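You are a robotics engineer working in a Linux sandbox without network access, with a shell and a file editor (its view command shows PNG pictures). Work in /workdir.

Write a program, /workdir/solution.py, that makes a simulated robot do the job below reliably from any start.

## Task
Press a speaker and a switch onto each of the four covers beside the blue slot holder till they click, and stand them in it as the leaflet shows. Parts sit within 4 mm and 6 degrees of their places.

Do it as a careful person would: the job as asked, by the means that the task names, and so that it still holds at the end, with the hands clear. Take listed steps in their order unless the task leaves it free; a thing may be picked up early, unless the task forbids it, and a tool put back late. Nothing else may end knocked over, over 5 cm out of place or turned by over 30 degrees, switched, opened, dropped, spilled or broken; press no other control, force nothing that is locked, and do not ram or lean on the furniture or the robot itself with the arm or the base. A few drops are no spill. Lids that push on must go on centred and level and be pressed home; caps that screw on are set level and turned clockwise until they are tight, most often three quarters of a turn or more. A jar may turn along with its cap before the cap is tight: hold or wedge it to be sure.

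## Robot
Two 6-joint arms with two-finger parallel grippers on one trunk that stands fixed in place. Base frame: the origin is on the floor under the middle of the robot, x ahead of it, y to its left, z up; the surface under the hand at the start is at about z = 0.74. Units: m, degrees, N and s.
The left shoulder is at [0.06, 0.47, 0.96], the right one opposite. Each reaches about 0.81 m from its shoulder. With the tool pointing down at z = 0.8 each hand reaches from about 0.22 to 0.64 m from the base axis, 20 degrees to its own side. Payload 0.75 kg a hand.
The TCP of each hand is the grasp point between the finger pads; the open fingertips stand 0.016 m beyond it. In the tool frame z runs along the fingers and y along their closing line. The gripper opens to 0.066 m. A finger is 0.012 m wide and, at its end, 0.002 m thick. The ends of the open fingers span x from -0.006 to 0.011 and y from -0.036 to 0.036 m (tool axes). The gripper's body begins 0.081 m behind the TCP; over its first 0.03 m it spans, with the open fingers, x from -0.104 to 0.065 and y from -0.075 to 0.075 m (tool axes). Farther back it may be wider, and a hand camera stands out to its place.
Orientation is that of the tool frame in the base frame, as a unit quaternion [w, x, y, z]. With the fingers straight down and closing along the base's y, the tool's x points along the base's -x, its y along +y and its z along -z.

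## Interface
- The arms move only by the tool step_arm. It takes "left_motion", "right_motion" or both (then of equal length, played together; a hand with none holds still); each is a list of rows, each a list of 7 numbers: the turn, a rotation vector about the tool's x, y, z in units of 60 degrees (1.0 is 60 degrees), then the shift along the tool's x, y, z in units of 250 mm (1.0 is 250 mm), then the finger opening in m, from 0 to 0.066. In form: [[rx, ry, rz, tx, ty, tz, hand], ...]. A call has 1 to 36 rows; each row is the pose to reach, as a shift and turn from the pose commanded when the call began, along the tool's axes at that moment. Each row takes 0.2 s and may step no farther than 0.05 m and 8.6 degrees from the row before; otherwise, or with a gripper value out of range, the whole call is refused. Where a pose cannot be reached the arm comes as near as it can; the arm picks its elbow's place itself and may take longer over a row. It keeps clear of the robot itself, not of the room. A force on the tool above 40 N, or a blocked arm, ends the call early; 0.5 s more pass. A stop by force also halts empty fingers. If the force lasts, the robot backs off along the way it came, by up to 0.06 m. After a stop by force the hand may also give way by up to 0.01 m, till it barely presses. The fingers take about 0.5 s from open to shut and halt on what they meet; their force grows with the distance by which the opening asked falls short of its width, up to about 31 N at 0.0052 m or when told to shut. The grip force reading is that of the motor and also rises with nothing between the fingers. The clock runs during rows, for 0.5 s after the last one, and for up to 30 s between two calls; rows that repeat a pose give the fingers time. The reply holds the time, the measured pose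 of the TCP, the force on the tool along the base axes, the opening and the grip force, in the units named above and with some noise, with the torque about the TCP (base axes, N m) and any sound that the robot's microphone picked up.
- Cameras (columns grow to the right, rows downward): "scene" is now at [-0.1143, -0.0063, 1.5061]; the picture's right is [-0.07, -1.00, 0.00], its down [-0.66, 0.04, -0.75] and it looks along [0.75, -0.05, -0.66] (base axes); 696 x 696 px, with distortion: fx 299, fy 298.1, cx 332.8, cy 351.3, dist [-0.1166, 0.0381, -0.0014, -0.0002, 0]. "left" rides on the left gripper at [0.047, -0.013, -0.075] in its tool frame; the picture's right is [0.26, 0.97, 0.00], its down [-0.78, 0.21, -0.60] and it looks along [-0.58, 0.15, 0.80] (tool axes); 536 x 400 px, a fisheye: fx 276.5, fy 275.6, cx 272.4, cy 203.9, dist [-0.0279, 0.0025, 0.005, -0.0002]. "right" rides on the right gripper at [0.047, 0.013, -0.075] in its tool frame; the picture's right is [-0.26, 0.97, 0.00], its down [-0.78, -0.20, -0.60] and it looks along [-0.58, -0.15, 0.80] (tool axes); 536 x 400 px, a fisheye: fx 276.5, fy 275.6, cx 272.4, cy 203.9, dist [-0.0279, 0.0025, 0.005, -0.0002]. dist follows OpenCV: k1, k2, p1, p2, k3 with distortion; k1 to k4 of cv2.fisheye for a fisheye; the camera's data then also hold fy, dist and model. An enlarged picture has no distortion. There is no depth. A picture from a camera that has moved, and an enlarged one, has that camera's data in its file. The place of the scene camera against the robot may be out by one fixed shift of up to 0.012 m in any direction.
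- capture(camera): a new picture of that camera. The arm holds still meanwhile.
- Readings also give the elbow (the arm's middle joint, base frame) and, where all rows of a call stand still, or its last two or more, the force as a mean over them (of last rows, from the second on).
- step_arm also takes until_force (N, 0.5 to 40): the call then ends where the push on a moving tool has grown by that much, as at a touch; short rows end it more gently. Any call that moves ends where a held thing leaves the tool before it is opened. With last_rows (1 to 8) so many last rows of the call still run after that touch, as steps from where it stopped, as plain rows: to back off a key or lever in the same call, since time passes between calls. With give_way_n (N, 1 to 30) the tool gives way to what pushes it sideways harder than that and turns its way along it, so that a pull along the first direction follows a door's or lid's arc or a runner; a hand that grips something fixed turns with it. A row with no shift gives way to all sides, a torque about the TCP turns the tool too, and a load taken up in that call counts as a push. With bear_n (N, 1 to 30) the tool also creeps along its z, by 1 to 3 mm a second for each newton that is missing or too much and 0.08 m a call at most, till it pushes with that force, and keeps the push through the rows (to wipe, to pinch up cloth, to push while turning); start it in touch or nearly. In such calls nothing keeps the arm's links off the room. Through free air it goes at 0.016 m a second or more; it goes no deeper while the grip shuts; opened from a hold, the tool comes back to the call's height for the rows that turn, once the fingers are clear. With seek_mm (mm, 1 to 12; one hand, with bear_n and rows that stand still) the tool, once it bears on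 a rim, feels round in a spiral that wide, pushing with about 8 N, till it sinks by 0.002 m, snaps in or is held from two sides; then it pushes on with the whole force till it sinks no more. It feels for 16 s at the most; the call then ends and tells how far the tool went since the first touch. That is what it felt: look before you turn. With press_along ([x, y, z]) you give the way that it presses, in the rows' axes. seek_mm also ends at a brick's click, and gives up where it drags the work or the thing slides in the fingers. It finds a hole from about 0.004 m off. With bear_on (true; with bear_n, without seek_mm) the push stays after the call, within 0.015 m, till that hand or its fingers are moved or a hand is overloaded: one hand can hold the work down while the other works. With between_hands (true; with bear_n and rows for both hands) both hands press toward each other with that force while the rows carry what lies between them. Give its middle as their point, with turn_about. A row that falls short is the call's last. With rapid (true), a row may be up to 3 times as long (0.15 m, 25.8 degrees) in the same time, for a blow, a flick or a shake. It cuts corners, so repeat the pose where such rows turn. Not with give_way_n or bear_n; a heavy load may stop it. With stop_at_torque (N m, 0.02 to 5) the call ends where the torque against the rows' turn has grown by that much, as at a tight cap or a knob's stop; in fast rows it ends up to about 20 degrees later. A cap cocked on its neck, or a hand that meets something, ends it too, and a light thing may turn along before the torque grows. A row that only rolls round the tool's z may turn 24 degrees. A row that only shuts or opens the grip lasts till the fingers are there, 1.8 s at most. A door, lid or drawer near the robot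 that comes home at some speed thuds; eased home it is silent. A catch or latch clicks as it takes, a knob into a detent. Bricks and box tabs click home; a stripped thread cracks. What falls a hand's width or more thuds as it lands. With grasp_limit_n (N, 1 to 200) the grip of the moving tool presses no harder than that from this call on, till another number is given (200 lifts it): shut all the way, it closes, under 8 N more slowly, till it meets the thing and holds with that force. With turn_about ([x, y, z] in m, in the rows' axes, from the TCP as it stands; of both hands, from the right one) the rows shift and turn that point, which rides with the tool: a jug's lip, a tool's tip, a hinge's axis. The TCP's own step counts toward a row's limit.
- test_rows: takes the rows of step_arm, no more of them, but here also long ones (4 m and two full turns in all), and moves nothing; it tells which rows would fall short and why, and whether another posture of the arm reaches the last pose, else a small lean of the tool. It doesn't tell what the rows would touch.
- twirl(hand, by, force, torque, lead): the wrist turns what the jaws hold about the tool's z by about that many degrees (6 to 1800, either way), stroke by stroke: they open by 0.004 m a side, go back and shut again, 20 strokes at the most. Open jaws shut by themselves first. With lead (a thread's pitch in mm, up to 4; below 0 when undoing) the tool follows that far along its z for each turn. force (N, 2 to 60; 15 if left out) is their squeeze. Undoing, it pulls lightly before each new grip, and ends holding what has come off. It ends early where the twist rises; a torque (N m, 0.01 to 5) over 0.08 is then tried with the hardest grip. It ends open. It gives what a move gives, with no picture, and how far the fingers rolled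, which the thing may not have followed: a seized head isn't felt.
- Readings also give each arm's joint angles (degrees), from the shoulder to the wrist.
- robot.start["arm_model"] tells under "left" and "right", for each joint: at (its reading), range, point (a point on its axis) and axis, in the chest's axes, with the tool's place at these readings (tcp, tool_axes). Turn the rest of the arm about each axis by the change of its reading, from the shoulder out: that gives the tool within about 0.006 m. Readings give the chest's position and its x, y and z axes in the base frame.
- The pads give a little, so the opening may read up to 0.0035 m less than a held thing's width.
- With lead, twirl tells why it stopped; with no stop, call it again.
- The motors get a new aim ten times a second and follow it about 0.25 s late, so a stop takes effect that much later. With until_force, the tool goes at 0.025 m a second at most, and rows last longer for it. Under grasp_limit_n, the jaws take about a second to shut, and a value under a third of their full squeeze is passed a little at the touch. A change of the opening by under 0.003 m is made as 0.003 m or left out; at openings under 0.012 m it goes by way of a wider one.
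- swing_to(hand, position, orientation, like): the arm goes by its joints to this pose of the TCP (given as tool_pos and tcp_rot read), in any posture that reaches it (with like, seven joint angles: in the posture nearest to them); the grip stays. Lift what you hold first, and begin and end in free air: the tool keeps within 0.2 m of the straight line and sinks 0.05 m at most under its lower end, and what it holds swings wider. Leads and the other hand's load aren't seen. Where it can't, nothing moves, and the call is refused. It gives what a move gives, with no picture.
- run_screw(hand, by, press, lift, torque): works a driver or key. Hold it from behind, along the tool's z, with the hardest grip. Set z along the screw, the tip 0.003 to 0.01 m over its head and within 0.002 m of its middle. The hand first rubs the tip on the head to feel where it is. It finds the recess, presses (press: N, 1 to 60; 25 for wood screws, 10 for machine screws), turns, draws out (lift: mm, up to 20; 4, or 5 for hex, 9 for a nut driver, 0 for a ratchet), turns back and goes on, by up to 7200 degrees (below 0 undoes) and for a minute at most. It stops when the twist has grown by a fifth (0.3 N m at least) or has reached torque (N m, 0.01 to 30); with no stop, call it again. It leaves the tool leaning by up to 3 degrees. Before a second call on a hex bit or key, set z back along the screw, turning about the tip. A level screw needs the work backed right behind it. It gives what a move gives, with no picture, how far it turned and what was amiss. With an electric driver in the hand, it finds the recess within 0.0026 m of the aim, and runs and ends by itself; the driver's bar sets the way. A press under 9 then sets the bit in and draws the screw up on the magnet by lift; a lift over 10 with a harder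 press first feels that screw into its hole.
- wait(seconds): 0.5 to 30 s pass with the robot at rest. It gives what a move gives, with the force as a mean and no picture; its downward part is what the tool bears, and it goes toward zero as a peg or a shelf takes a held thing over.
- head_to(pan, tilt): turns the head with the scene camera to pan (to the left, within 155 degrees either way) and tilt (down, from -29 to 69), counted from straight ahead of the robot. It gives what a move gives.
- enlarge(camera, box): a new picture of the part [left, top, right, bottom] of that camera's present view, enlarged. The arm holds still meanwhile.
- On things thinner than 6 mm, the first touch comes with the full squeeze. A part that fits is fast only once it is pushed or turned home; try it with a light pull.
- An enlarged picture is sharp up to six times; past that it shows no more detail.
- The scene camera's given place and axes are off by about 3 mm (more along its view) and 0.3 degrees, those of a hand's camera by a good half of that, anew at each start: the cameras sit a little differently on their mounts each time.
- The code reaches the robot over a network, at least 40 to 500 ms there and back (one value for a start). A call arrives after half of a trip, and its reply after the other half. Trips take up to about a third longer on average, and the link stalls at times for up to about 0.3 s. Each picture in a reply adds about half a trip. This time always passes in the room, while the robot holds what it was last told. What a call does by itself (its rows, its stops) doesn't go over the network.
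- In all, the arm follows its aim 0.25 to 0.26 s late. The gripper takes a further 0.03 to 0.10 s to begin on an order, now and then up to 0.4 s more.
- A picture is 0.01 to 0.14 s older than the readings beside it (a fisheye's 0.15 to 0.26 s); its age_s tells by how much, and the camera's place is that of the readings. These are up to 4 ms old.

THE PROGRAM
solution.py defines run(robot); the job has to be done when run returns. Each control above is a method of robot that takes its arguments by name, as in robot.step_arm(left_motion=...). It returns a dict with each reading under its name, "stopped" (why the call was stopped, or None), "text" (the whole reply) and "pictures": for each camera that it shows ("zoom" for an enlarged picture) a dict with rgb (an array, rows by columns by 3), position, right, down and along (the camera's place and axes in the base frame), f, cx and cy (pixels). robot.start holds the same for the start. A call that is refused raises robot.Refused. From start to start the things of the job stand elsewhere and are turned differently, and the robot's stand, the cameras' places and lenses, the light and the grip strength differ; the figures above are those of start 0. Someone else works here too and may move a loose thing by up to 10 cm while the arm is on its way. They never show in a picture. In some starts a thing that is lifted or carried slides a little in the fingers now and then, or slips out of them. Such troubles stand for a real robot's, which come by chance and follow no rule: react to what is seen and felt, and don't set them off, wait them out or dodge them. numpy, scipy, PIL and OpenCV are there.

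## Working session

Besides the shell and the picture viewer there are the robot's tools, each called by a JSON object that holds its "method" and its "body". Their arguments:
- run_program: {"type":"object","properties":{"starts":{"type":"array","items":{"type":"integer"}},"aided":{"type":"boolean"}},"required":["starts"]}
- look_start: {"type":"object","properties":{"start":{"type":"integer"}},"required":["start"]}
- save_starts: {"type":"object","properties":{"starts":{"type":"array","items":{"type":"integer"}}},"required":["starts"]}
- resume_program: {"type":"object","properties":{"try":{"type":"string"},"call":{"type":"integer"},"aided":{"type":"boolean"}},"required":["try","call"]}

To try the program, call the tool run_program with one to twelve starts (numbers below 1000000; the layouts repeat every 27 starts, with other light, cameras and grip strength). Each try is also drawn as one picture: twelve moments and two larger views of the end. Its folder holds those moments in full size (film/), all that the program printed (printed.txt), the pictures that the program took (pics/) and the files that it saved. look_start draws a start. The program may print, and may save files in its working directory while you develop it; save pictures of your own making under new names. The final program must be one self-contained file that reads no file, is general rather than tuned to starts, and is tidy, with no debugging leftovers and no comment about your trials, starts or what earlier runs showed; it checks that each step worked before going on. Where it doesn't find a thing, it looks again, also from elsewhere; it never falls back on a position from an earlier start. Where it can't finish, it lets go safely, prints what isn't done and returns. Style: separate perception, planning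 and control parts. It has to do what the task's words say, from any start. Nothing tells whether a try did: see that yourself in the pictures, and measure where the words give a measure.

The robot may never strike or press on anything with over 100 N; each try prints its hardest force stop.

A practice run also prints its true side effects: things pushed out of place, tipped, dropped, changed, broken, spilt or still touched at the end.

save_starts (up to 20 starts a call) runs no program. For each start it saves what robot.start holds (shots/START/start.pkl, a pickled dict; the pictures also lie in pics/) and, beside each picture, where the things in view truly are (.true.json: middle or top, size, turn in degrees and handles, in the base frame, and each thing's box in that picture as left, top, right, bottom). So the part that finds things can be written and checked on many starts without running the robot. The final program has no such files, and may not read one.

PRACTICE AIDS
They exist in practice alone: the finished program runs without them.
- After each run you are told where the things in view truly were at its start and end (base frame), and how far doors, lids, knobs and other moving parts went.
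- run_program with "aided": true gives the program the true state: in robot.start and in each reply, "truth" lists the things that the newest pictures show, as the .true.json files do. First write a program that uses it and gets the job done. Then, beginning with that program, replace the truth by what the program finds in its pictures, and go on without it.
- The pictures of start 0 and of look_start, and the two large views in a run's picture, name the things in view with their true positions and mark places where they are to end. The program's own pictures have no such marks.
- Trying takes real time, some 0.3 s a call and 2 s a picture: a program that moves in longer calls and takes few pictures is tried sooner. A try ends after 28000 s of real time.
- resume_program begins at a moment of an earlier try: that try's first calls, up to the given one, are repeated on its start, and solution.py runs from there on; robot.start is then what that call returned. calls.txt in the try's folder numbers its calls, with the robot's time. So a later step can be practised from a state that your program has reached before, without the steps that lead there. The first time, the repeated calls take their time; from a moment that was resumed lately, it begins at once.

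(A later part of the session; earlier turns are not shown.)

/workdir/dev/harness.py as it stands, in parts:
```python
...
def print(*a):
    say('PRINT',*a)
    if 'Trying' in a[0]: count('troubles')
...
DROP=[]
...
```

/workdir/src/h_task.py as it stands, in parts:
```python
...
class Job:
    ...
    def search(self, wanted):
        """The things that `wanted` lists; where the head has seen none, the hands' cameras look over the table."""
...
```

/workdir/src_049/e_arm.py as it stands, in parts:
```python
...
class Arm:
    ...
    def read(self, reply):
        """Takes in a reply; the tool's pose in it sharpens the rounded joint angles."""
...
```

{"method": "run_program", "body": {"starts": [36,42,27,28,29,30], "aided": true}}

```text
start 36: the program ran to its end; ended at 1542 s after 842 calls; force stops 0; side effects: none; picture: runs/051_start36/film.png
truly, at the start (base frame, m): bare safe cover middle [0.411, -0.111, 0.749], turned -89.0 degrees; bare safe cover middle [0.405, -0.265, 0.749], turned -90.0 degrees; bare safe cover middle [0.623, -0.145, 0.749], turned -88.0 degrees; bare safe cover middle [0.601, -0.343, 0.749], turned 81.0 degrees; green safe speaker middle [0.419, 0.105, 0.756], turned -98.0 degrees; silver power switch middle [0.352, 0.125, 0.747], turned 172.0 degrees; green safe speaker middle [0.414, 0.069, 0.756], turned -98.0 degrees; silver power switch middle [0.373, 0.075, 0.757], turned -98.0 degrees; green safe speaker middle [0.409, 0.034, 0.756], turned -98.0 degrees; silver power switch middle [0.304, 0.029, 0.743], turned -98.0 degrees; green safe speaker middle [0.404, -0.002, 0.756], turned -98.0 degrees; silver power switch middle [0.363, 0.004, 0.757], turned -98.0 degrees; white parts board middle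 [0.39, 0.055, 0.747], turned -98.0 degrees; grey tray middle [0.415, 0.255, 0.751], turned -90.0 degrees; green test cell middle [0.66, 0.29, 0.765], turned -90.0 degrees; green circuit board middle [0.535, -0.517, 0.752], turned -90.0 degrees
truly, at the end (base frame, m): bare safe cover middle [0.626, 0.061, 0.821], turned -90.0 degrees; bare safe cover middle [0.536, 0.06, 0.821], turned -90.0 degrees; bare safe cover middle [0.352, -0.085, 0.749], turned 80.0 degrees; bare safe cover middle [0.581, 0.06, 0.821], turned -90.0 degrees; green safe speaker middle [0.587, 0.024, 0.878], turned -90.0 degrees; silver power switch middle [0.351, 0.125, 0.747], turned 173.0 degrees; green safe speaker middle [0.632, 0.026, 0.878], turned -90.0 degrees; silver power switch middle [0.536, 0.015, 0.813], turned -90.0 degrees; green safe speaker middle [0.542, 0.024, 0.878], turned -91.0 degrees; silver power switch middle [0.58, 0.015, 0.813], turned -90.0 degrees; green safe speaker middle [0.08, 0.179, 0.049], turned -177.0 degrees; silver power switch middle [0.626, 0.016, 0.813], turned -90.0 degrees; grey tray middle [0.415, 0.255, 0.751], turned -90.0 degrees; white parts board middle [0.39, 0.055, 0.747], turned -98.0 degrees; yellow cloth middle [0.452, 0.487, 0.756], its own corners [[0.421, 0.569, 0.741], [0.372, 0.481, 0.76], [0.416, 0.383, 0.741], [0.537, 0.493, 0.741]], 30% lying open; green circuit board middle [0.535, -0.517, 0.752], turned -90.0 degrees

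start 42: the program ran to its end; ended at 735 s after 399 calls; force stops 0; side effects: none; picture: runs/051_start42/film.png
truly, at the start (base frame, m): bare safe cover middle [0.448, -0.046, 0.749], turned -90.0 degrees; bare safe cover middle [0.385, -0.21, 0.749], turned -93.0 degrees; bare safe cover middle [0.609, -0.04, 0.749], turned 4.0 degrees; bare safe cover middle [0.655, -0.23, 0.749], turned -3.0 degrees; green safe speaker middle [0.407, 0.182, 0.756], turned -92.0 degrees; silver power switch middle [0.298, 0.164, 0.743], turned 111.0 degrees; green safe speaker middle [0.406, 0.146, 0.756], turned -92.0 degrees; silver power switch middle [0.292, 0.233, 0.743], turned -172.0 degrees; green safe speaker middle [0.405, 0.11, 0.756], turned -92.0 degrees; silver power switch middle [0.327, -0.011, 0.743], turned -72.0 degrees; green safe speaker middle [0.403, 0.074, 0.756], turned -92.0 degrees; silver power switch middle [0.361, 0.076, 0.757], turned -92.0 degrees; white parts board middle [0.383, 0.129, 0.747], turned -92.0 degrees; grey tray middle [0.415, 0.305, 0.751], turned -90.0 degrees; green circuit board middle [0.535, -0.467, 0.752], turned -90.0 degrees
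truly, at the end (base frame, m): bare safe cover middle [0.626, 0.111, 0.821], turned -90.0 degrees; bare safe cover middle [0.349, -0.018, 0.749], turned 90.0 degrees; bare safe cover middle [0.609, -0.04, 0.749], turned 4.0 degrees; bare safe cover middle [0.655, -0.23, 0.749], turned -3.0 degrees; green safe speaker middle [0.407, 0.182, 0.756], turned -92.0 degrees; silver power switch middle [0.298, 0.164, 0.743], turned 111.0 degrees; green safe speaker middle [0.41, 0.089, 0.755], turned -127.0 degrees; silver power switch middle [0.292, 0.233, 0.743], turned -172.0 degrees; green safe speaker middle [0.632, 0.075, 0.878], turned -90.0 degrees; silver power switch middle [0.317, -0.105, 0.743], turned -65.0 degrees; green safe speaker middle [0.406, 0.072, 0.756], turned -107.0 degrees; silver power switch middle [0.626, 0.066, 0.813], turned 90.0 degrees; white parts board middle [0.383, 0.129, 0.747], turned -92.0 degrees; grey tray middle [0.415, 0.305, 0.751], turned -90.0 degrees; green circuit board middle [0.535, -0.467, 0.752], turned -90.0 degrees; red door shell middle [0.535, -0.634, 0.748], turned -90.0 degrees

start 27: the program ran to its end; ended at 1027 s after 634 calls; force stops 0; side effects: wj speaker3 on the floor; picture: runs/051_start27/film.png
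truly, at the start (base frame, m): bare safe cover middle [0.399, -0.056, 0.749], turned -87.0 degrees; bare safe cover middle [0.402, -0.232, 0.749], turned -159.0 degrees; bare safe cover middle [0.603, -0.055, 0.749], turned -84.0 degrees; bare safe cover middle [0.626, -0.212, 0.749], turned -93.0 degrees; green safe speaker middle [0.4, 0.172, 0.756], turned -90.0 degrees; silver power switch middle [0.307, 0.181, 0.743], turned -80.0 degrees; green safe speaker middle [0.4, 0.136, 0.756], turned -90.0 degrees; silver power switch middle [0.302, 0.112, 0.743], turned 73.0 degrees; green safe speaker middle [0.4, 0.1, 0.756], turned -90.0 degrees; silver power switch middle [0.302, 0.053, 0.743], turned 77.0 degrees; green safe speaker middle [0.4, 0.064, 0.756], turned -90.0 degrees; silver power switch middle [0.358, 0.064, 0.757], turned -90.0 degrees; white parts board middle [0.378, 0.118, 0.747], turned -90.0 degrees; grey tray middle [0.415, 0.305, 0.751], turned -90.0 degrees
truly, at the end (base frame, m): bare safe cover middle [0.626, 0.111, 0.821], turned -90.0 degrees; bare safe cover middle [0.581, 0.11, 0.821], turned -90.0 degrees; bare safe cover middle [0.359, -0.044, 0.749], turned 90.0 degrees; bare safe cover middle [0.536, 0.11, 0.821], turned -90.0 degrees; green safe speaker middle [0.542, 0.074, 0.878], turned -90.0 degrees; silver power switch middle [0.581, 0.065, 0.813], turned -90.0 degrees; green safe speaker middle [0.587, 0.074, 0.878], turned -90.0 degrees; silver power switch middle [0.302, 0.112, 0.743], turned 74.0 degrees; green safe speaker middle [0.632, 0.075, 0.878], turned -90.0 degrees; silver power switch middle [0.626, 0.066, 0.813], turned -90.0 degrees; green safe speaker middle [0.946, -1.001, 0.003], turned 152.0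 degrees; silver power switch middle [0.536, 0.065, 0.813], turned 90.0 degrees; white parts board middle [0.378, 0.118, 0.747], turned -90.0 degrees; grey tray middle [0.415, 0.305, 0.751], turned -90.0 degrees; green circuit board middle [0.535, -0.467, 0.752], turned -90.0 degrees; red door shell middle [0.535, -0.634, 0.748], turned -90.0 degrees

start 28: the program ran to its end; ended at 616 s after 387 calls; force stops 0; side effects: none; picture: runs/051_start28/film.png
truly, at the start (base frame, m): bare safe cover middle [0.417, -0.116, 0.749], turned -85.0 degrees; bare safe cover middle [0.413, -0.292, 0.749], turned -70.0 degrees; bare safe cover middle [0.599, -0.071, 0.749], turned -10.0 degrees; bare safe cover middle [0.643, -0.284, 0.749], turned -44.0 degrees; green safe speaker middle [0.403, 0.166, 0.756], turned -86.0 degrees; silver power switch middle [0.332, 0.141, 0.747], turned -150.0 degrees; green safe speaker middle [0.406, 0.13, 0.756], turned -86.0 degrees; silver power switch middle [0.297, 0.098, 0.743], turned -163.0 degrees; green safe speaker middle [0.408, 0.094, 0.756], turned -86.0 degrees; silver power switch middle [0.337, -0.014, 0.743], turned -168.0 degrees; green safe speaker middle [0.411, 0.058, 0.756], turned -86.0 degrees; silver power switch middle [0.369, 0.056, 0.757], turned -86.0 degrees; white parts board middle [0.385, 0.111, 0.747], turned -86.0 degrees; grey tray middle [0.415, 0.305, 0.751], turned -90.0 degrees; green circuit board middle [0.535, -0.467, 0.752], turned -90.0 degrees
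truly, at the end (base frame, m): bare safe cover middle [0.626, 0.111, 0.821], turned -90.0 degrees; bare safe cover middle [0.355, -0.067, 0.749], turned 99.0 degrees; bare safe cover middle [0.599, -0.071, 0.749], turned -10.0 degrees; bare safe cover middle [0.643, -0.284, 0.749], turned -44.0 degrees; green safe speaker middle [0.403, 0.166, 0.756], turned -86.0 degrees; silver power switch middle [0.332, 0.141, 0.747], turned -150.0 degrees; green safe speaker middle [0.294, -0.04, 0.758], turned 100.0 degrees; silver power switch middle [0.355, -0.021, 0.748], turned 99.0 degrees; green safe speaker middle [0.39, 0.037, 0.748], turned -167.0 degrees; silver power switch middle [0.343, -0.083, 0.746], turned 153.0 degrees; green safe speaker middle [0.632, 0.075, 0.878], turned -90.0 degrees; silver power switch middle [0.626, 0.066, 0.813], turned -90.0 degrees; yellow cloth middle [0.452, 0.537, 0.756], its own corners [[0.421, 0.619, 0.741], [0.372, 0.531, 0.76], [0.416, 0.433, 0.741], [0.537, 0.543, 0.741]], 30% lying open; grey tray middle [0.415, 0.305, 0.751], turned -90.0 degrees; green circuit board middle [0.535, -0.467, 0.752], turned -90.0 degrees; red door shell middle [0.535, -0.634, 0.748], turned -90.0 degrees

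start 29: the program ran to its end; ended at 1237 s after 618 calls; force stops 0; side effects: wj speaker3 is still touched; picture: runs/051_start29/film.png
truly, at the start (base frame, m): bare safe cover middle [0.394, -0.043, 0.749], turned -89.0 degrees; bare safe cover middle [0.387, -0.255, 0.749], turned -165.0 degrees; bare safe cover middle [0.572, -0.051, 0.749], turned -87.0 degrees; bare safe cover middle [0.587, -0.21, 0.749], turned 0.0 degrees; green safe speaker middle [0.4, 0.169, 0.756], turned -91.0 degrees; silver power switch middle [0.311, 0.18, 0.743], turned -82.0 degrees; green safe speaker middle [0.399, 0.133, 0.756], turned -91.0 degrees; silver power switch middle [0.357, 0.133, 0.757], turned -91.0 degrees; green safe speaker middle [0.399, 0.097, 0.756], turned -91.0 degrees; silver power switch middle [0.3, 0.056, 0.743], turned 90.0 degrees; green safe speaker middle [0.398, 0.061, 0.756], turned -91.0 degrees; silver power switch middle [0.318, 0.111, 0.743], turned 51.0 degrees; white parts board middle [0.377, 0.115, 0.747], turned -91.0 degrees; grey tray middle [0.415, 0.305, 0.751], turned -90.0 degrees
truly, at the end (base frame, m): bare safe cover middle [0.626, 0.109, 0.821], turned -90.0 degrees; bare safe cover middle [0.581, 0.111, 0.821], turned -90.0 degrees; bare safe cover middle [0.572, -0.051, 0.749], turned -87.0 degrees; bare safe cover middle [0.357, -0.044, 0.749], turned 90.0 degrees; green safe speaker middle [0.587, 0.075, 0.878], turned -90.0 degrees; silver power switch middle [0.581, 0.066, 0.813], turned -90.0 degrees; green safe speaker middle [0.383, -0.001, 0.748], turned 103.0 degrees; silver power switch middle [0.626, 0.064, 0.813], turned -90.0 degrees; green safe speaker middle [0.632,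 0.073, 0.878], turned -90.0 degrees; silver power switch middle [0.299, 0.056, 0.743], turned 76.0 degrees; green safe speaker middle [0.094, 0.02, 0.144], turned 143.0 degrees; silver power switch middle [0.318, 0.111, 0.743], turned 51.0 degrees; white parts board middle [0.377, 0.115, 0.747], turned -91.0 degrees; green circuit board middle [0.535, -0.467, 0.752], turned -90.0 degrees; grey tray middle [0.415, 0.305, 0.751], turned -90.0 degrees; red door shell middle [0.535, -0.634, 0.748], turned -90.0 degrees

start 30: the program ran to its end; ended at 1011 s after 622 calls; force stops 0; side effects: none; picture: runs/051_start30/film.png
truly, at the start (base frame, m): bare safe cover middle [0.398, 0.041, 0.749], turned -95.0 degrees; bare safe cover middle [0.405, -0.115, 0.749], turned -90.0 degrees; bare safe cover middle [0.604, 0.04, 0.749], turned -92.0 degrees; bare safe cover middle [0.585, -0.115, 0.749], turned -90.0 degrees; green safe speaker middle [0.417, 0.274, 0.756], turned -94.0 degrees; silver power switch middle [0.362, 0.286, 0.749], turned 83.0 degrees; green safe speaker middle [0.415, 0.238, 0.756], turned -94.0 degrees; silver power switch middle [0.31, 0.25, 0.743], turned 16.0 degrees; green safe speaker middle [0.412, 0.202, 0.756], turned -94.0 degrees; silver power switch middle [0.31, 0.144, 0.743], turned 17.0 degrees; green safe speaker middle [0.409, 0.166, 0.756], turned -94.0 degrees; silver power switch middle [0.305, 0.2, 0.743], turned 156.0 degrees; white parts board middle [0.391, 0.221, 0.747], turned -94.0 degrees; grey tray middle [0.415, 0.405, 0.751], turned -90.0 degrees; green test cell middle [0.66, 0.44, 0.765], turned -90.0 degrees; green test cell middle [0.615, 0.53, 0.765], turned -90.0 degrees
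truly, at the end (base frame, m): bare safe cover middle [0.626, 0.211, 0.821], turned -90.0 degrees; bare safe cover middle [0.581, 0.211, 0.821], turned -90.0 degrees; bare safe cover middle [0.604, 0.04, 0.749], turned -92.0 degrees; bare safe cover middle [0.346, 0.033, 0.749], turned -180.0 degrees; green safe speaker middle [0.587, 0.176, 0.878], turned -90.0 degrees; silver power switch middle [0.362, 0.286, 0.749], turned 83.0 degrees; green safe speaker middle [0.632, 0.175, 0.878], turned -90.0 degrees; silver power switch middle [0.581, 0.166, 0.813], turned -90.0 degrees; green safe speaker middle [0.416, 0.175, 0.753], turned 74.0 degrees; silver power switch middle [0.626, 0.166, 0.813], turned -90.0 degrees; green safe speaker middle [0.407, 0.144, 0.747], turned -82.0 degrees; silver power switch middle [0.184, -0.04, 0.049], turned -113.0 degrees; white parts board middle [0.391, 0.221, 0.747], turned -94.0 degrees; grey tray middle [0.415, 0.405, 0.751], turned -90.0 degrees; red door shell middle [0.535, -0.534, 0.748], turned -90.0 degrees; green circuit board middle [0.535, -0.367, 0.752], turned -90.0 degrees
```

```bash
cd /workdir; for s in 36 42 27 28 29 30; do echo == $s; python3 - $s <<'EOF'
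import sys,re,numpy as np
prev=[];L=open('/workdir/runs/051_start%s/log.txt'%sys.argv[1],errors='ignore').read().split('\n'); cur=[]; n=0; last=''
for l in L:
    if 'LIES' in l: cur.append(re.sub(r'\s+',' ',l.split('LIES')[1].replace('green safe','').replace('silver power',''))); continue
    if cur:
        new=[c for c in cur if c not in prev and (prev or not re.search(r'(75[67]|743)\.\] \S+ (0|90)$',c))]
        if new: print('        ->',*new)
        prev,cur=cur,[]
    if 'XXX' in l: print(re.sub(r'\s+',' ',l.replace('XXX DROP ','')))
    elif 'PRINT' in l and 'provoked' not in l:
        t=l.split('PRINT')[1]
        if t!=last: print('   ',l[:110].replace('PRINT Trying again',''))
        last=t
EOF
done
```

```text
== 36
[71 118s] speaker fr 0.55 3 5 <[310.1 -40.4 786.1] 79> tilt 1
        ->  switch [352. 125. 747.] 172.00 67  speaker [381. -54. 748.] 109.00 16
[138 252s] switch fr 0.83 17 20 <[356.5 -35.6 800.2] 80> tilt 1
        ->  speaker [304. -38. 758.] 80.00 0  switch [346. -15. 748.] -98.00 123
[303 558s] speaker fr 0.74 15 20 <[343.9 -28.2 801.6] 106> tilt 0
        ->  switch [351. 125. 747.] 172.00 67  speaker [311. 22. 743.] 0.00 0  switch [347. -15. 747.] -98.00 153  speaker [353. -28. 750.] 142.00 28
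[362 683s] switch fr 0.73 4 5 <[349.5 -16.2 795.2] -98> tilt 166
        ->  speaker [305. -38. 758.] 78.00 0  switch [351. 126. 747.] 172.00 67  switch [352. -7. 749.] -101.00 90  speaker [345. -40. 745.] -149.00 0
    [479 908s] : a speaker is not where it was.
        ->  switch [351. 125. 747.] 173.00 66  speaker [ 80. 179. 49.] -177.00 0
[542 1012s] speaker fr 0.90 5 5 <[315.1 21.3 784.7] 0> tilt 1
        ->  speaker [313. 25. 743.] -1.00 0
    [598 1105s] : the left hand cannot come near [ 651. -133.  746.].
        ->  speaker [305. -38. 758.] 76.00 0
[631 1175s] switch fr 0.57 5 8 <[336.5 85.2 795.1] -135> tilt 0
        ->  switch [304. 87. 747.] -95.00 17
    [746 1392s] : no part can be picked.
    [842 1542s] PRINT ABORT troubles
== 42
    [49 84s] : a switch is not where it was.
[86 152s] speaker fr 0.92 5 5 <[405.4 71. 797.9] -90> tilt 0
        ->  speaker [405. 73. 756.] -107.00 0
[141 255s] switch fr 0.43 9 19 <[362. 50.9 795.2] -179> tilt 0
        ->  speaker [291. 20. 758.] 89.00 0  switch [369. 34. 747.] -137.00 119
    [247 461s] : the right hand is held up short of [303. -32. 760.].
    [258 485s] : the right hand is held up short of [ 433. -202.  760.].
[398 734s] speaker fr 0.55 11 18 <[382.8 61.3 799.1] 152> tilt 0
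    [399 735s] PRINT ABORT troubles
== 27
[66 97s] speaker fr 0.67 13 18 <[373.3 7.4 799.1] 130> tilt 0
        ->  speaker [402. 17. 745.] -178.00 0
[111 172s] switch fr 0.59 4 5 <[354.4 63.4 795.6] -89> tilt 0
        ->  speaker [303. -6. 758.] 89.00 0  speaker [403. 19. 745.] -179.00 0  switch [358. 63. 757.] -89.00 0
[223 366s] speaker fr 0.58 4 6 <[306.5 -7.8 783.7] 89> tilt 1
        ->  speaker [347. -22. 745.] 88.00 0  speaker [ 946. -1001. 3.] 152.00 180
[270 444s] switch fr 0.98 6 5 <[296.5 109.8 788.8] 16> tilt 91
        ->  speaker [301. -8. 758.] 90.00 0  switch [302. 112. 743.] 74.00 90
[385 635s] speaker fr 0.47 3 5 <[394.7 173.9 788. ] -90> tilt 0
        ->  speaker [399. 173. 756.] -91.00 0
[432 714s] switch fr 0.94 19 19 <[344.1 0.8 788.7] 89> tilt 0
        ->  speaker [302. -9. 758.] 90.00 0  switch [358. 22. 744.] -88.00 93
    [550 914s] : no part can be picked.
    [634 1026s] PRINT ABORT troubles
== 28
[64 102s] switch fr 0.64 6 8 <[308.8 46.5 786.8] 63> tilt 90
        ->  switch [332. 141. 747.] -150.00 138
[100 160s] speaker fr 0.53 10 17 <[379.9 3.8 799.6] 164> tilt 0
        ->  switch [332. 141. 747.] -150.00 137  speaker [390. 16. 743.] -169.00 0  switch [369. 55. 757.] -86.00 0
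[217 358s] speaker fr 0.56 10 17 <[383.6 18.2 799.2] 164> tilt 0
        ->  speaker [390. 37. 748.] -167.00 34
[264 438s] switch fr 0.98 18 18 <[370.3 -25.4 789.1] 88> tilt 50
        ->  speaker [293. -37. 758.] 100.00 0  switch [364. -92. 746.] 173.00 90
    [325 547s] : left arm: stopped in row 6 (left hand): the held thing left the tool; the comma
        ->  speaker [294. -40. 758.] 100.00 0  switch [355. -21. 748.] 99.00 0  switch [343. -83. 746.] 153.00 90
    [347 582s] : no cover can be brought to where both hands reach.
    [387 616s] PRINT ABORT troubles
== 29
[73 134s] speaker fr 0.95 7 6 <[298.7 -8.3 783.4] 90> tilt 0
        ->  speaker [341. -8. 745.] 87.00 0
[122 236s] switch fr 0.55 3 5 <[297.7 55. 780.3] 29> tilt 90
        ->  speaker [301. -7. 758.] 89.00 0  switch [300. 55. 743.] 90.00 90  speaker [340. -7. 745.] 87.00 0
    [181 371s] : left arm: stopped in row 10 (left hand): the held thing left the tool; the comm
        ->  switch [441. -20. 749.] 62.00 1  speaker [380. 2. 759.] 62.00 1  speaker [479. -39. 747.] 63.00 1
    [252 518s] : the right hand is held up short of [308. -64. 760.].
        ->  speaker [ 94. 20. 144.] 143.00 166
[296 603s] speaker fr 0.60 11 18 <[384.7 39. 798.9] 152> tilt 0
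        ->  speaker [394. 64. 756.] -178.00 0
[343 700s] switch fr 0.58 10 18 <[348.4 45. 810.3] 79> tilt 56
        ->  speaker [302. -8. 758.] 90.00 0  switch [317. 51. 745.] -19.00 113  switch [299. 55. 743.] -8.00 90
[459 948s] speaker fr 0.86 10 11 <[364.9 -6.1 798.7] 91> tilt 0
        ->  speaker [383. -1. 748.] 103.00 20  switch [299. 56. 743.] 76.00 90  speaker [ 94. 20. 144.] 143.00 167
    [472 969s] : a speaker is not where it was.
    [618 1236s] PRINT ABORT troubles
== 30
[62 86s] speaker fr 0.69 4 5 <[410.6 163.8 796.1] -95> tilt 1
        ->  switch [362. 286. 749.] 82.00 90
    [82 113s] : left arm: stopped in row 4 (left hand): the held thing left the tool; the comman
        ->  speaker [416. 175. 753.] 74.00 142  speaker [407. 144. 747.] -82.00 27
[146 232s] switch fr 1.00 20 19 <[379.7 13.3 790.2] -80> tilt 0
        ->  speaker [425. 29. 758.] -80.00 0  speaker [416. 175. 753.] 74.00 143  switch [382. 17. 749.] -79.00 17
[248 402s] speaker fr 0.95 11 11 <[311.2 38.6 800.1] 179> tilt 0
        ->  speaker [317. 60. 745.] -172.00 0  switch [362. 286. 749.] 83.00 90
[313 510s] switch fr 0.94 15 15 <[303.3 23.2 788.6] 179> tilt 0
        ->  speaker [313. -25. 758.] 179.00 0  switch [169. -45. 46.] -134.00 112
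    [426 710s] : a speaker is not where it was.
        ->  switch [184. -40. 49.] -113.00 90
    [622 1011s] PRINT ABORT troubles
```

```bash
cd /workdir; wc -l src/*.py; cat src/h_task.py
```

```text
   218 src/a_geometry.py
   325 src/b_vision.py
   217 src/c_models.py
   269 src/d_finding.py
   221 src/d_scene.py
   286 src/e_arm.py
    69 src/f_calibration.py
   479 src/g_planning.py
   558 src/h_task.py
  2642 total
# ======================================================================================
# The job: each step looks, moves, and checks that it worked.
# ======================================================================================

PARTS = ("speaker", "switch")


class Job:
    def __init__(self, robot):
        self.left, self.right = self.arms = [Arm(robot, side) for side in SIDES]
        self.head, self.finder = Head(robot), SwitchFinder()
        self.holder = self.holder_from_head = self.scene = None
        self.calibrated, self.stand_error = False, 0.0
        self.standing, self.current, self.fitted = 0, None, []
        self.fallen, self.rescues_left = None, 0
        self.failed_grasps, self.failed_places = [], []

    # ---- getting about

    def go(self, arm, goal, pace=50):
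        """By a free route to a posture or a pose of the tool."""
        q = goal if goal.ndim == 1 else arm.posture(goal)
        if q is None:
            raise Trouble(f"the {arm.side} arm cannot reach {goal[:3, 3].round()}")
        arm.travel(Workspace(self.scene, self.left.held, self.right.held).route(arm, q), pace)

    def park(self, *arms):
        for arm in arms:
            if not arm.parked:
                self.go(arm, REST)
                arm.swing(REST)

    def other(self, arm):
        return self.left if arm is self.right else self.right

    def survey(self):
        self.park(*self.arms)
        wide = self.head.look(apply(self.holder, (240, -60, 0)), 700)
        close = self.head.look(apply(self.holder, (0, -180, 0)), 420)
        self.scene = Scene(wide, close, self.holder, self.standing)

    def search(self, wanted):
        """The things that `wanted` lists; where the head has seen none, the hands' cameras look over the table."""
        for arm, x, y in ((self.left, 0, -180), (self.right, 170, -170), (self.right, 330, -130),
                          (self.right, 200, 50), (self.left, -150, -160)):
            point = apply(self.holder, (x, y, 0))
            q = None if wanted() else plan_far_look(arm, point, 0, 15)
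            if q is not None:
                self.park(self.other(arm))
                arm.asked_opening = OPEN
                self.go(arm, q)
                self.scene.add_view(arm.look(point, 400), point)
        return wanted()

    # ---- preparing

    def prepare(self):
        for arm in self.arms:
            for q in ((10, 5, 90, 0, 25, 0), (25, -5, 85, 0, 25, 0), (0, 10, 90, 0, 45, 0)):
                arm.swing(np.array(q, float))
                arm.grip(44)
                if calibrate_mount(arm):
                    break
            arm.swing(REST)
        for point, span in (((530, 130, TABLE), 420), ((530, 130, TABLE), 650), ((530, 0, TABLE), 900)):
            view = self.head.look(point, span)
            fit = find_holder(view)
            if fit:
                self.holder = levelled(fit.T, view.eye)
                break
        else:
            raise Trouble("the slot holder is not to be seen")
        self.survey()
        self.calibrate()

    def calibrate(self):
        """Lets each hand's camera look at the holder and at covers from several sides."""
        marks = [self.holder] + [cover.T for cover in self.scene.covers]
        if len(marks) < 2:
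            raise Trouble("no cover is to be seen")
        calibration = Calibration(self.arms, marks)
        for arm in self.arms:
            covers = 3 * sorted(range(1, len(marks)), key=lambda k: np.linalg.norm(marks[k][:3, 3] - arm.shoulder))
            second, third = (0, covers[1]) if arm is self.left else covers[1:3]
            arm.asked_opening = OPEN
            for mark, roll, lean in ((covers[0], 0, 15), (covers[0], 70, 15), (second, 60, 20), (second, 0, 0),
                                     (second, -70, 20), (third, 0, 40)):
                point = calibration.marks[mark][:3, 3]
                q = plan_far_look(arm, point, roll, lean)
                if q is not None:
                    self.go(arm, q)
                    calibration.sight(arm, arm.look(point, 290), mark)
            self.park(arm)
            if calibration.count(arm) < 3:
                raise Trouble(f"the {arm.side} hand's camera does not find the covers")
        self.head.shift, self.holder_from_head = calibration.scene_shift, calibration.scene_shift @ self.holder
        self.holder, self.calibrated = calibration.marks[0], True

    # ---- taking and leaving things

    def take(self, arm, thing, grasp, limit):
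        """Grips a thing that the hand has come to, and lifts it."""
        arm.grip(0, limit)
        if abs(arm.opening - grasp.width) > 1.1:
            arm.let_go(grasp.opening)
            arm.move(arm.tool @ shift(z=-30))
            raise Trouble(f"the {arm.side} hand missed a {thing.kind}")
        arm.held, arm.grasp = thing, grasp.T
        arm.move(shift(z=HOVER) @ arm.tool, pace=25)

    def lay(self, arm, T, opening):
        """Lays the thing held down at a pose on the table."""
        thing = arm.held
        self.go(arm, shift(z=HOVER) @ T @ arm.grasp, 35)
        arm.approach(shift(z=-0.5) @ T @ arm.grasp, 3, 2.5, inv(arm.grasp)[:3, 3], -UP, cant=0)
        thing.T = T
        arm.let_go(opening)
        arm.move(shift(z=HOVER) @ arm.tool)

    def see_load(self, arm):
        """Looks how the thing lies in the fingers, where it may have slid."""
        kind, T = arm.held.kind, arm.load
        if arm.opening < 3:
            raise Trouble(f"the {arm.side} hand lost a {kind}")
        axis, centre = arm.grasp[:3, 1], apply(arm.grasp, TIP - (0, 0, 3))
        if kind == "cover":
            fit = fit_raised_cover(arm.look(apply(T, (0, 10, 0)), 260), T, self.parts_on(arm.held), axis, centre)
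        elif kind == "speaker":
            fit = fit_speaker(arm.look(T[:3, 3], 48), T, (1.5, 1.5, 0.4, 2, 2, 8), 5)
        else:
            room, axes = ((0.7, 1.5, 1.5, 4, 1.5, 1.5), [axis]) if arm.opening < 9 else ((1.5,) * 3 + (4,) * 3, ALL_AXES)
            fit = fit_switch(arm.look(apply(T, SWITCH_MIDDLE), 50), T, room, 7, axes, 24)
        if fit:
            arm.grasp = inv(fit.T) @ arm.tool
        return fit is not None

    # ---- covers

    def parts_on(self, cover):
        return self.fitted if cover is self.current else []

    def see_cover(self, arm, cover):
        for span, reach in ((240, 14), (330, 45)):
            view = arm.look(cover.at, span)
            if not lies_flat(cover.T):
                fit = fit_fallen_cover([view], [cover.T], self.parts_on(cover), 0.0)
                found = fit and fit.T
            else:
                fit = fit_cover(view, cover.T, slack(3, 1.5, 1.2, 0.3), reach)
                found = fit and flat(*fit.T[:2, 3], yaw_of(fit.T), fit.T[2, 3])
            if fit:
                cover.T = found
                return
        raise Trouble("a cover is not where it was")

    def take_cover(self, arm, cover, grasp):
        self.park(self.other(arm))
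        arm.asked_opening = grasp.opening
        self.go(arm, cover.T @ shift(z=HOVER + 20) @ grasp.T)
        arm.move(cover.T @ shift(z=25) @ grasp.T, pace=25)
        self.see_cover(arm, cover)
        arm.approach(cover.T @ grasp.T, 2.5, 1.5, way=-cover.T[:3, 2], cant=0)
        self.take(arm, cover, grasp, 200)
        if not lies_flat(cover.T):
            arm.move(shift(*20 * cover.T[:3, 2]) @ arm.tool, pace=20)
        if not self.see_load(arm):
            raise Trouble("the cover does not lie in the fingers as it should")

    def carry_cover(self, cover, target, arm, grasp):
        self.take_cover(arm, cover, grasp)
        self.lay(arm, target, grasp.opening)
        self.see_cover(arm, cover)

    def drag_cover(self, cover, arm, touch, by):
        """Draws a cover over the table with the fingertips on its plate."""
        self.park(self.other(arm))
        arm.asked_opening = DRAG_OPENING
        self.go(arm, shift(z=HOVER) @ cover.T @ touch)
        self.see_cover(arm, cover)
        arm.approach(shift(z=-1.5) @ cover.T @ touch, 4, 4, way=-UP, cant=0)
        arm.drag(shift(*by) @ cover.T @ touch, 8)
        cover.T = shift(*by) @ cover.T
        arm.move(shift(z=HOVER) @ arm.tool)

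    def bring_cover(self):
        """Gives the cover to work on once it lies in reach of both hands, and None while there is more to do."""
        scene = self.scene
        covers = self.search(lambda: scene.claim(self.current.at, self.fitted) if self.fitted else scene.covers)
        if not covers:
            raise Trouble("the next cover is not to be seen")
        self.current = covers[0] if self.fitted else None
        what, thing, *how = plan_next_cover(scene, self.arms, covers, self.next_stand, self.missing)
        if what == "drag":
            self.drag_cover(thing, *how)
        elif what == "clear":
            self.pick_part([thing], None, how)
        elif how[1]:
            self.carry_cover(thing, *how)
        return thing if what == "bring" else None

    def see_fallen(self, cover):
        """Looks from the head, and then from up to three more sides, how a cover has fallen."""
        point, kinds = cover.at * (1, 1, 0) + (0, 0, TABLE + 35), self.parts_on(cover)
        fit = find_fallen_cover(self.scene, cover, [self.head.look(point, 450)], point, kinds)
        point = fit.T[:3, 3] if fit else point
        views = [self.head.look(point, 320)]
        near, far = sorted(self.arms, key=lambda arm: np.linalg.norm(point - arm.shoulder))
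        for arm, roll, lean in ((near, 0, 20), (near, 70, 30), (far, 0, 25)):
            q = plan_far_look(arm, point, roll, lean)
            if q is not None:
                self.park(self.other(arm))
                arm.asked_opening = OPEN
                self.go(arm, q)
                views.append(arm.look(point, 320))
        fit = find_fallen_cover(self.scene, cover, views, point, kinds)
        if fit is None:
            raise Trouble("the fallen cover is not to be seen")
        cover.T = fit.T

    def rescue(self, cover):
        """Lays a cover that has left the fingers flat again, or stands it if it is complete; False if more is to do."""
        self.see_fallen(cover)
        if lies_flat(cover.T):
            return True
        scene, arms, stand = self.scene, self.arms, self.next_stand
        if cover is self.current and not self.missing and plan_standing(Workspace(scene, cover), arms[0], cover.T, stand):
            self.stand_cover(cover)
        elif plan := plan_bench(scene, arms, cover, stand, self.missing) or plan_aside(scene, arms, cover):
            self.carry_cover(cover, *plan[1:])
        elif plan := plan_freeing(scene, arms, cover):
            self.drag_cover(cover, *plan[1:])
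            return False
        else:
            raise Trouble("the fallen cover is out of reach")
        return True

    @property
    def missing(self):
        return [kind for kind in PARTS if kind not in self.fitted]

    @property
    def next_stand(self):
        return self.holder @ STANDS[self.standing]

    def stand_cover(self, cover):
        arm, aimed = self.left, self.next_stand @ shift(x=-self.stand_error)
        plan = plan_standing(Workspace(self.scene, cover), arm, cover.T, aimed)
        if plan is None:
            raise Trouble("the cover has left the reach of the left hand")
        grasp = plan[1]
        self.take_cover(arm, cover, grasp)
        way = raising(self.holder, arm.grasp)[int(slope(cover.T) > 45):]
        self.go(arm, way[0], 35)
        arm.move(*way[1:], entry(aimed, arm.grasp)[0], pace=30)
        for _ in range(3):
            self.see_load(arm)
            if self.lower_into(arm, aimed):
                break
            arm.move(*entry(aimed, arm.grasp)[3::-1], pace=15)
        else:
            raise Trouble("the cover does not go into its slot")
        arm.let_go(grasp.opening)
        cover.T = aimed
        arm.move(arm.tool @ shift(z=-60), pace=20)
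        near = self.see_standing(arm, cover)
        error = self.measure_standing()
        if error is None and not near:
            self.lose(cover)
            raise Trouble("the cover does not stand in its slot")
        if error is not None:
            self.stand_error += error
            if abs(error) > 2.2:
                self.slide_standing(arm, cover, grasp, -error)
        self.standing, self.current, self.fitted = self.standing + 1, None, []

    def lower_into(self, arm, stand):
        """Tells whether the cover held has gone down to the slot's floor."""
        foot, up, sag = apply(inv(arm.grasp), COVER_FOOT), stand[:3, 1], 0.0
        for T in entry(stand, arm.grasp)[1:]:
            arm.move(shift(*sag * up) @ T, pace=12)
            high = (apply(arm.tool, foot) - apply(T, foot)) @ up
            if high > 7:
                return False
            sag = np.clip(sag - 0.7 * high, -2, 5)
        arm.settle(shift(*(sag - 4) * up) @ T)
        return True

    def see_standing(self, arm, cover):
        fit = fit_raised_cover(arm.look(apply(cover.T, (0, -10, 0)), 300), cover.T, PARTS, (1, 0, 0), COVER_FOOT)
        if fit and alike(fit.T, cover.T, (12, 9)):
            cover.T = fit.T
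            return True
        return False

    def measure_standing(self):
        """How far along its slot the newest cover stands from the middle; None where its parts don't show there."""
        self.park(self.left)
        T = self.holder_from_head @ STANDS[self.standing] @ SETTLING
        fit = fit_seated_parts(self.head.look(apply(T, (40, 25, 10)), 170), T)
        return fit and apply(inv(T), apply(fit.T, (40, 25, 0)))[0] - 40

    def slide_standing(self, arm, cover, grasp, by):
        """Moves a standing cover along its slot."""
        self.go(arm, cover.T @ grasp.T @ shift(z=-60))
        if self.see_standing(arm, cover):
            arm.approach(cover.T @ grasp.T, 2.5, 1.5, cant=0)
            arm.grip(0)
            T, up = shift(*by * cover.T[:3, 0]) @ arm.tool, cover.T[:3, 1]
            arm.move(shift(*6 * up) @ arm.tool, shift(*6 * up) @ T, pace=10)
            arm.settle(T)
            arm.let_go(grasp.opening)
            arm.move(arm.tool @ shift(z=-60), pace=20)

    # ---- speakers and switches

    def examine(self, glint):
        """Looks from two sides how a switch lies; tells whether it is one."""
        arm = min(self.arms, key=lambda arm: np.linalg.norm(glint.at - arm.shoulder) - 120 * arm.sign)
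        self.park(self.other(arm))
        arm.asked_opening = 50
        for rolls in ((20, -50), (-20, 55)):
            views = []
            for roll in rolls:
                self.go(arm, plan_close_look(Workspace(self.scene), arm, glint.at, roll))
                views.append(arm.look(glint.at, 64))
            fit = self.finder.find(views, glint.at, 9)
            if fit.share > 0.5 and fit.hits > 120:
                glint.kind, glint.T = "switch", fit.T
                self.scene.settle(glint, views)
                self.find_knob(glint, knob_shows(views, fit.T))
                return True
        return False

    def find_knob(self, part, evidence):
        """Turns a switch's pose the right way round, looking under it where the knob hasn't shown."""
        if abs(evidence) < 0.4:
            looks = [(cost + 3 * arm.parked, arm, q) for arm in self.arms
                     for cost, q in plan_side_looks(Workspace(self.scene), arm, part.T)]
            for _, arm, q in sorted(looks, key=lambda look: look[0])[:3]:
                self.park(self.other(arm))
                arm.asked_opening = 50
                self.go(arm, q)
                view = arm.look(apply(part.T, SWITCH_MIDDLE), 50)
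                fit = fit_switch(view, part.T, (2, 2, 2, 3, 3, 3), 8, ALL_AXES, 4)
                evidence += knob_shows([view], fit.T) if fit else 0
                if abs(evidence) > 0.4:
                    break
        if evidence < 0:
            part.T = part.T @ turn(z=180)

    def see_part(self, arm, part, room, reach):
        if part.kind == "speaker":
            fit = fit_speaker(arm.look(part.at, 28 + 2 * reach + 12), part.T, slack(room, 6, room / 2, 0.5), reach)
        else:
            view = arm.look(apply(part.T, SWITCH_MIDDLE), 40 + 2 * reach)
            view.screens += self.other(arm).fingers
            fit = fit_switch(view, part.T, (room, room, room, 3, 3, 3), reach, ALL_AXES, 4)
        if fit is None:
            raise Trouble(f"a {part.kind} is not where it was")
        part.T = fit.T

    def come_to(self, arm, part, grasp):
        """Brings the open fingers round a small part, looking at it on the way."""
        arm.asked_opening = grasp.opening
        self.go(arm, part.T @ grasp.T @ shift(z=-35))
        self.see_part(arm, part, 2.5, 12 if part.kind == "speaker" else 8)
        arm.move(arm.before(part.T @ grasp.T), pace=20)
        self.see_part(arm, part, 1.2, 3)
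        arm.approach(part.T @ grasp.T, 1.2, 0.9)

    def failures(self, part):
        return sum(np.linalg.norm(part.at - place) < 20 for place in self.failed_places)

    def choose_part(self, parts, seat):
        """The plan for picking the easiest of the parts, and that part; None where the fingers have room at none."""
        options = []
        for part in sorted(parts, key=lambda part: 300 * self.failures(part) + np.linalg.norm(part.at[:2] - (350, 60))):
            if part.kind == "glint" and not self.examine(part):
                self.failed_places.append(part.at)
                continue
            plan = plan_picking(self.scene, self.arms, part, seat, self.failed_grasps)
            options += [(*plan, part)] if plan else []
            if options and cheapest(options)[0] < 7:
                break
        return cheapest(options)

    def attempt(self, arm, part, grasp):
        """Brings the hand to a part, and notes the attempt so that another would be made differently."""
        self.park(self.other(arm))
        self.failed_places.append(part.at)
        self.failed_grasps.append(part.T @ grasp.T)
        self.come_to(arm, part, grasp)

    def nudge(self, parts):
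        """Pushes one of the parts with shut fingers to where they have room to take it."""
        plans = [(plan_nudge(self.scene, self.arms, part, self.failed_grasps), part)
                 for part in parts if part.kind != "glint"]
        plan = cheapest((*plan, part) for plan, part in plans if plan)
        if plan is None:
            raise Trouble("no part can be picked")
        _, arm, grasp, by, part = plan
        self.attempt(arm, part, grasp)
        arm.move(shift(*by) @ part.T @ grasp.T, pace=5)
        arm.move(shift(*HOVER * UP - 3 * unit(by)) @ arm.tool, pace=20)

    def pick_part(self, parts, seat, keep_free=()):
        """Gives the arm that holds one of the parts ready for the seat; None if one was only laid better."""
        plan = self.choose_part(parts, seat)
        if plan is None:
            self.nudge(parts)
            return None
        _, arm, grasp, then, part = plan
        self.attempt(arm, part, grasp)
        self.take(arm, part, grasp, 15)
        if then == "fit":
            return arm
        self.see_load(arm)
        plan = then == "hand over" and plan_handover(Workspace(self.scene, part), arm, self.other(arm), arm.grasp, seat)
        if plan:
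            return self.hand_over(arm, *plan[1:])
        self.set_down(arm, keep_free)
        return None

    def set_down(self, arm, keep_free=()):
        plan = plan_setting_down(self.scene, self.arms, arm, keep_free)
        if plan is None:
            raise Trouble(f"there is no room to lay the {arm.held.kind} down")
        self.lay(arm, plan[1], arm.opening + 9)

    def hand_over(self, giver, T, grasp):
        taker, part = self.other(giver), giver.held
        self.go(giver, T @ giver.grasp, 35)
        giver.send([giver.slack(giver.q)])
        if not self.see_load(giver):
            raise Trouble("the switch is not to be seen in the fingers")
        part.T = giver.load
        self.come_to(taker, part, grasp)
        taker.grip(0, 200)
        if abs(taker.opening - grasp.width) > 1.1:
            taker.let_go(grasp.opening)
            taker.move(taker.tool @ shift(z=-HOVER))
            raise Trouble("the second hand missed the switch")
        giver.let_go(38)
        taker.held, taker.grasp = part, grasp.T
        giver.move(giver.tool @ shift(z=-HOVER), pace=20)
        self.park(giver)
        return taker

    def fit_part(self, cover, kind):
        self.search(lambda: [part for part in self.scene.parts(kind) if self.failures(part) < 2])
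        arm = self.pick_part(self.scene.parts(kind), cover.T @ SEATS[kind])
        if arm is None:
            return False
        part = arm.held
        arm.grip(0)
        for attempt in range(4):
            self.go(arm, plan_hover(arm, cover.T @ SEATS[kind] @ arm.grasp, cover.at), 35)
            self.see_load(arm)
            self.see_cover(arm, cover)
            T = cover.T @ SEATS[kind] @ arm.grasp
            arm.move(shift(z=25) @ T, pace=25)
            on_seat = arm.gets_to(shift(z=1.5) @ T, 0.8, 2.5, inv(arm.grasp)[:3, 3], -UP)
            if on_seat and (arm.press(22) or attempt and arm.press_home(20, 3)):
                break
            arm.move(shift(z=25) @ arm.tool, pace=15)
            arm.swing(arm.q)
        else:
            raise Trouble(f"the {kind} does not snap in")
        self.fitted.append(kind)
        self.scene.parts(kind).remove(part)
        arm.let_go(arm.opening + 12)
        arm.move(shift(z=HOVER) @ arm.tool, pace=25)
        arm.swing(arm.q)
        return True

    # ---- the whole

    def advance(self):
        if self.rescues_left:
            self.rescues_left -= 1
            if self.rescue(self.fallen):
                self.rescues_left = 0
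            return
        self.survey()
        cover = self.bring_cover()
        if cover:
            self.current = cover
            if not self.missing:
                self.stand_cover(cover)
                return
            for kind in self.missing:
                if not self.fit_part(cover, kind):
                    break

    def lose(self, cover):
        self.fallen, self.rescues_left = cover, 4

    def recover(self):
        """After a trouble: brings the hands back to rest, and lays down what they hold."""
        for arm in sorted(self.arms, key=lambda arm: arm.held is not None):
            arm.pause()
            if arm.held and arm.opening > 3:
                self.unload(arm)
            elif not arm.parked and self.scene:
                self.withdraw(arm)
            if self.scene:
                self.park(arm)

    def withdraw(self, arm):
        """Opens an empty hand and draws it back; a cover that it has lost is noted where it left the fingers."""
        if arm.held and arm.held.kind == "cover":
            arm.held.T = shift(z=TABLE - apply(arm.load, FOOTPRINT)[:, 2].min()) @ arm.load
            self.lose(arm.held)
        arm.let_go(max(arm.opening, min(arm.opening + 12, 40)))
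        with contextlib.suppress(Trouble):
            arm.move(arm.tool @ shift(z=-35), pace=20)
        arm.swing(arm.q)

    def unload(self, arm):
        if arm.held.kind == "cover":
            self.lay(arm, arm.held.T, COVER_GRASPS[0].opening)
        else:
            arm.move(shift(z=20) @ arm.tool, pace=20)
            arm.swing(arm.q)
            self.see_load(arm)
            self.set_down(arm)

    def work(self):
        """Goes on, through a limited number of troubles, until all covers stand."""
        troubles, steps, troubled = 0, 0, False
        while self.standing < len(STANDS) and troubles < 14 and steps < 60:
            try:
                if troubled:
                    self.recover()
                troubled = False
                if not self.calibrated:
                    self.prepare()
                steps += 1
                self.advance()
            except Trouble as trouble:
                troubles, troubled = troubles + 1, True
                print(f"Trying again: {trouble}.")

    def finish(self):
        for _ in range(2):
            with contextlib.suppress(Trouble):
                self.recover()
        if self.standing < len(STANDS):
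            fitted = " and ".join(self.fitted) or "no part"
            print(f"Not done: {self.standing} of {len(STANDS)} covers stand in the holder; the next has {fitted} on it.")
        else:
            print("Done: all covers stand in the holder, each with its speaker and switch.")


def run(robot):
    job = Job(robot)
    job.work()
    job.finish()
```

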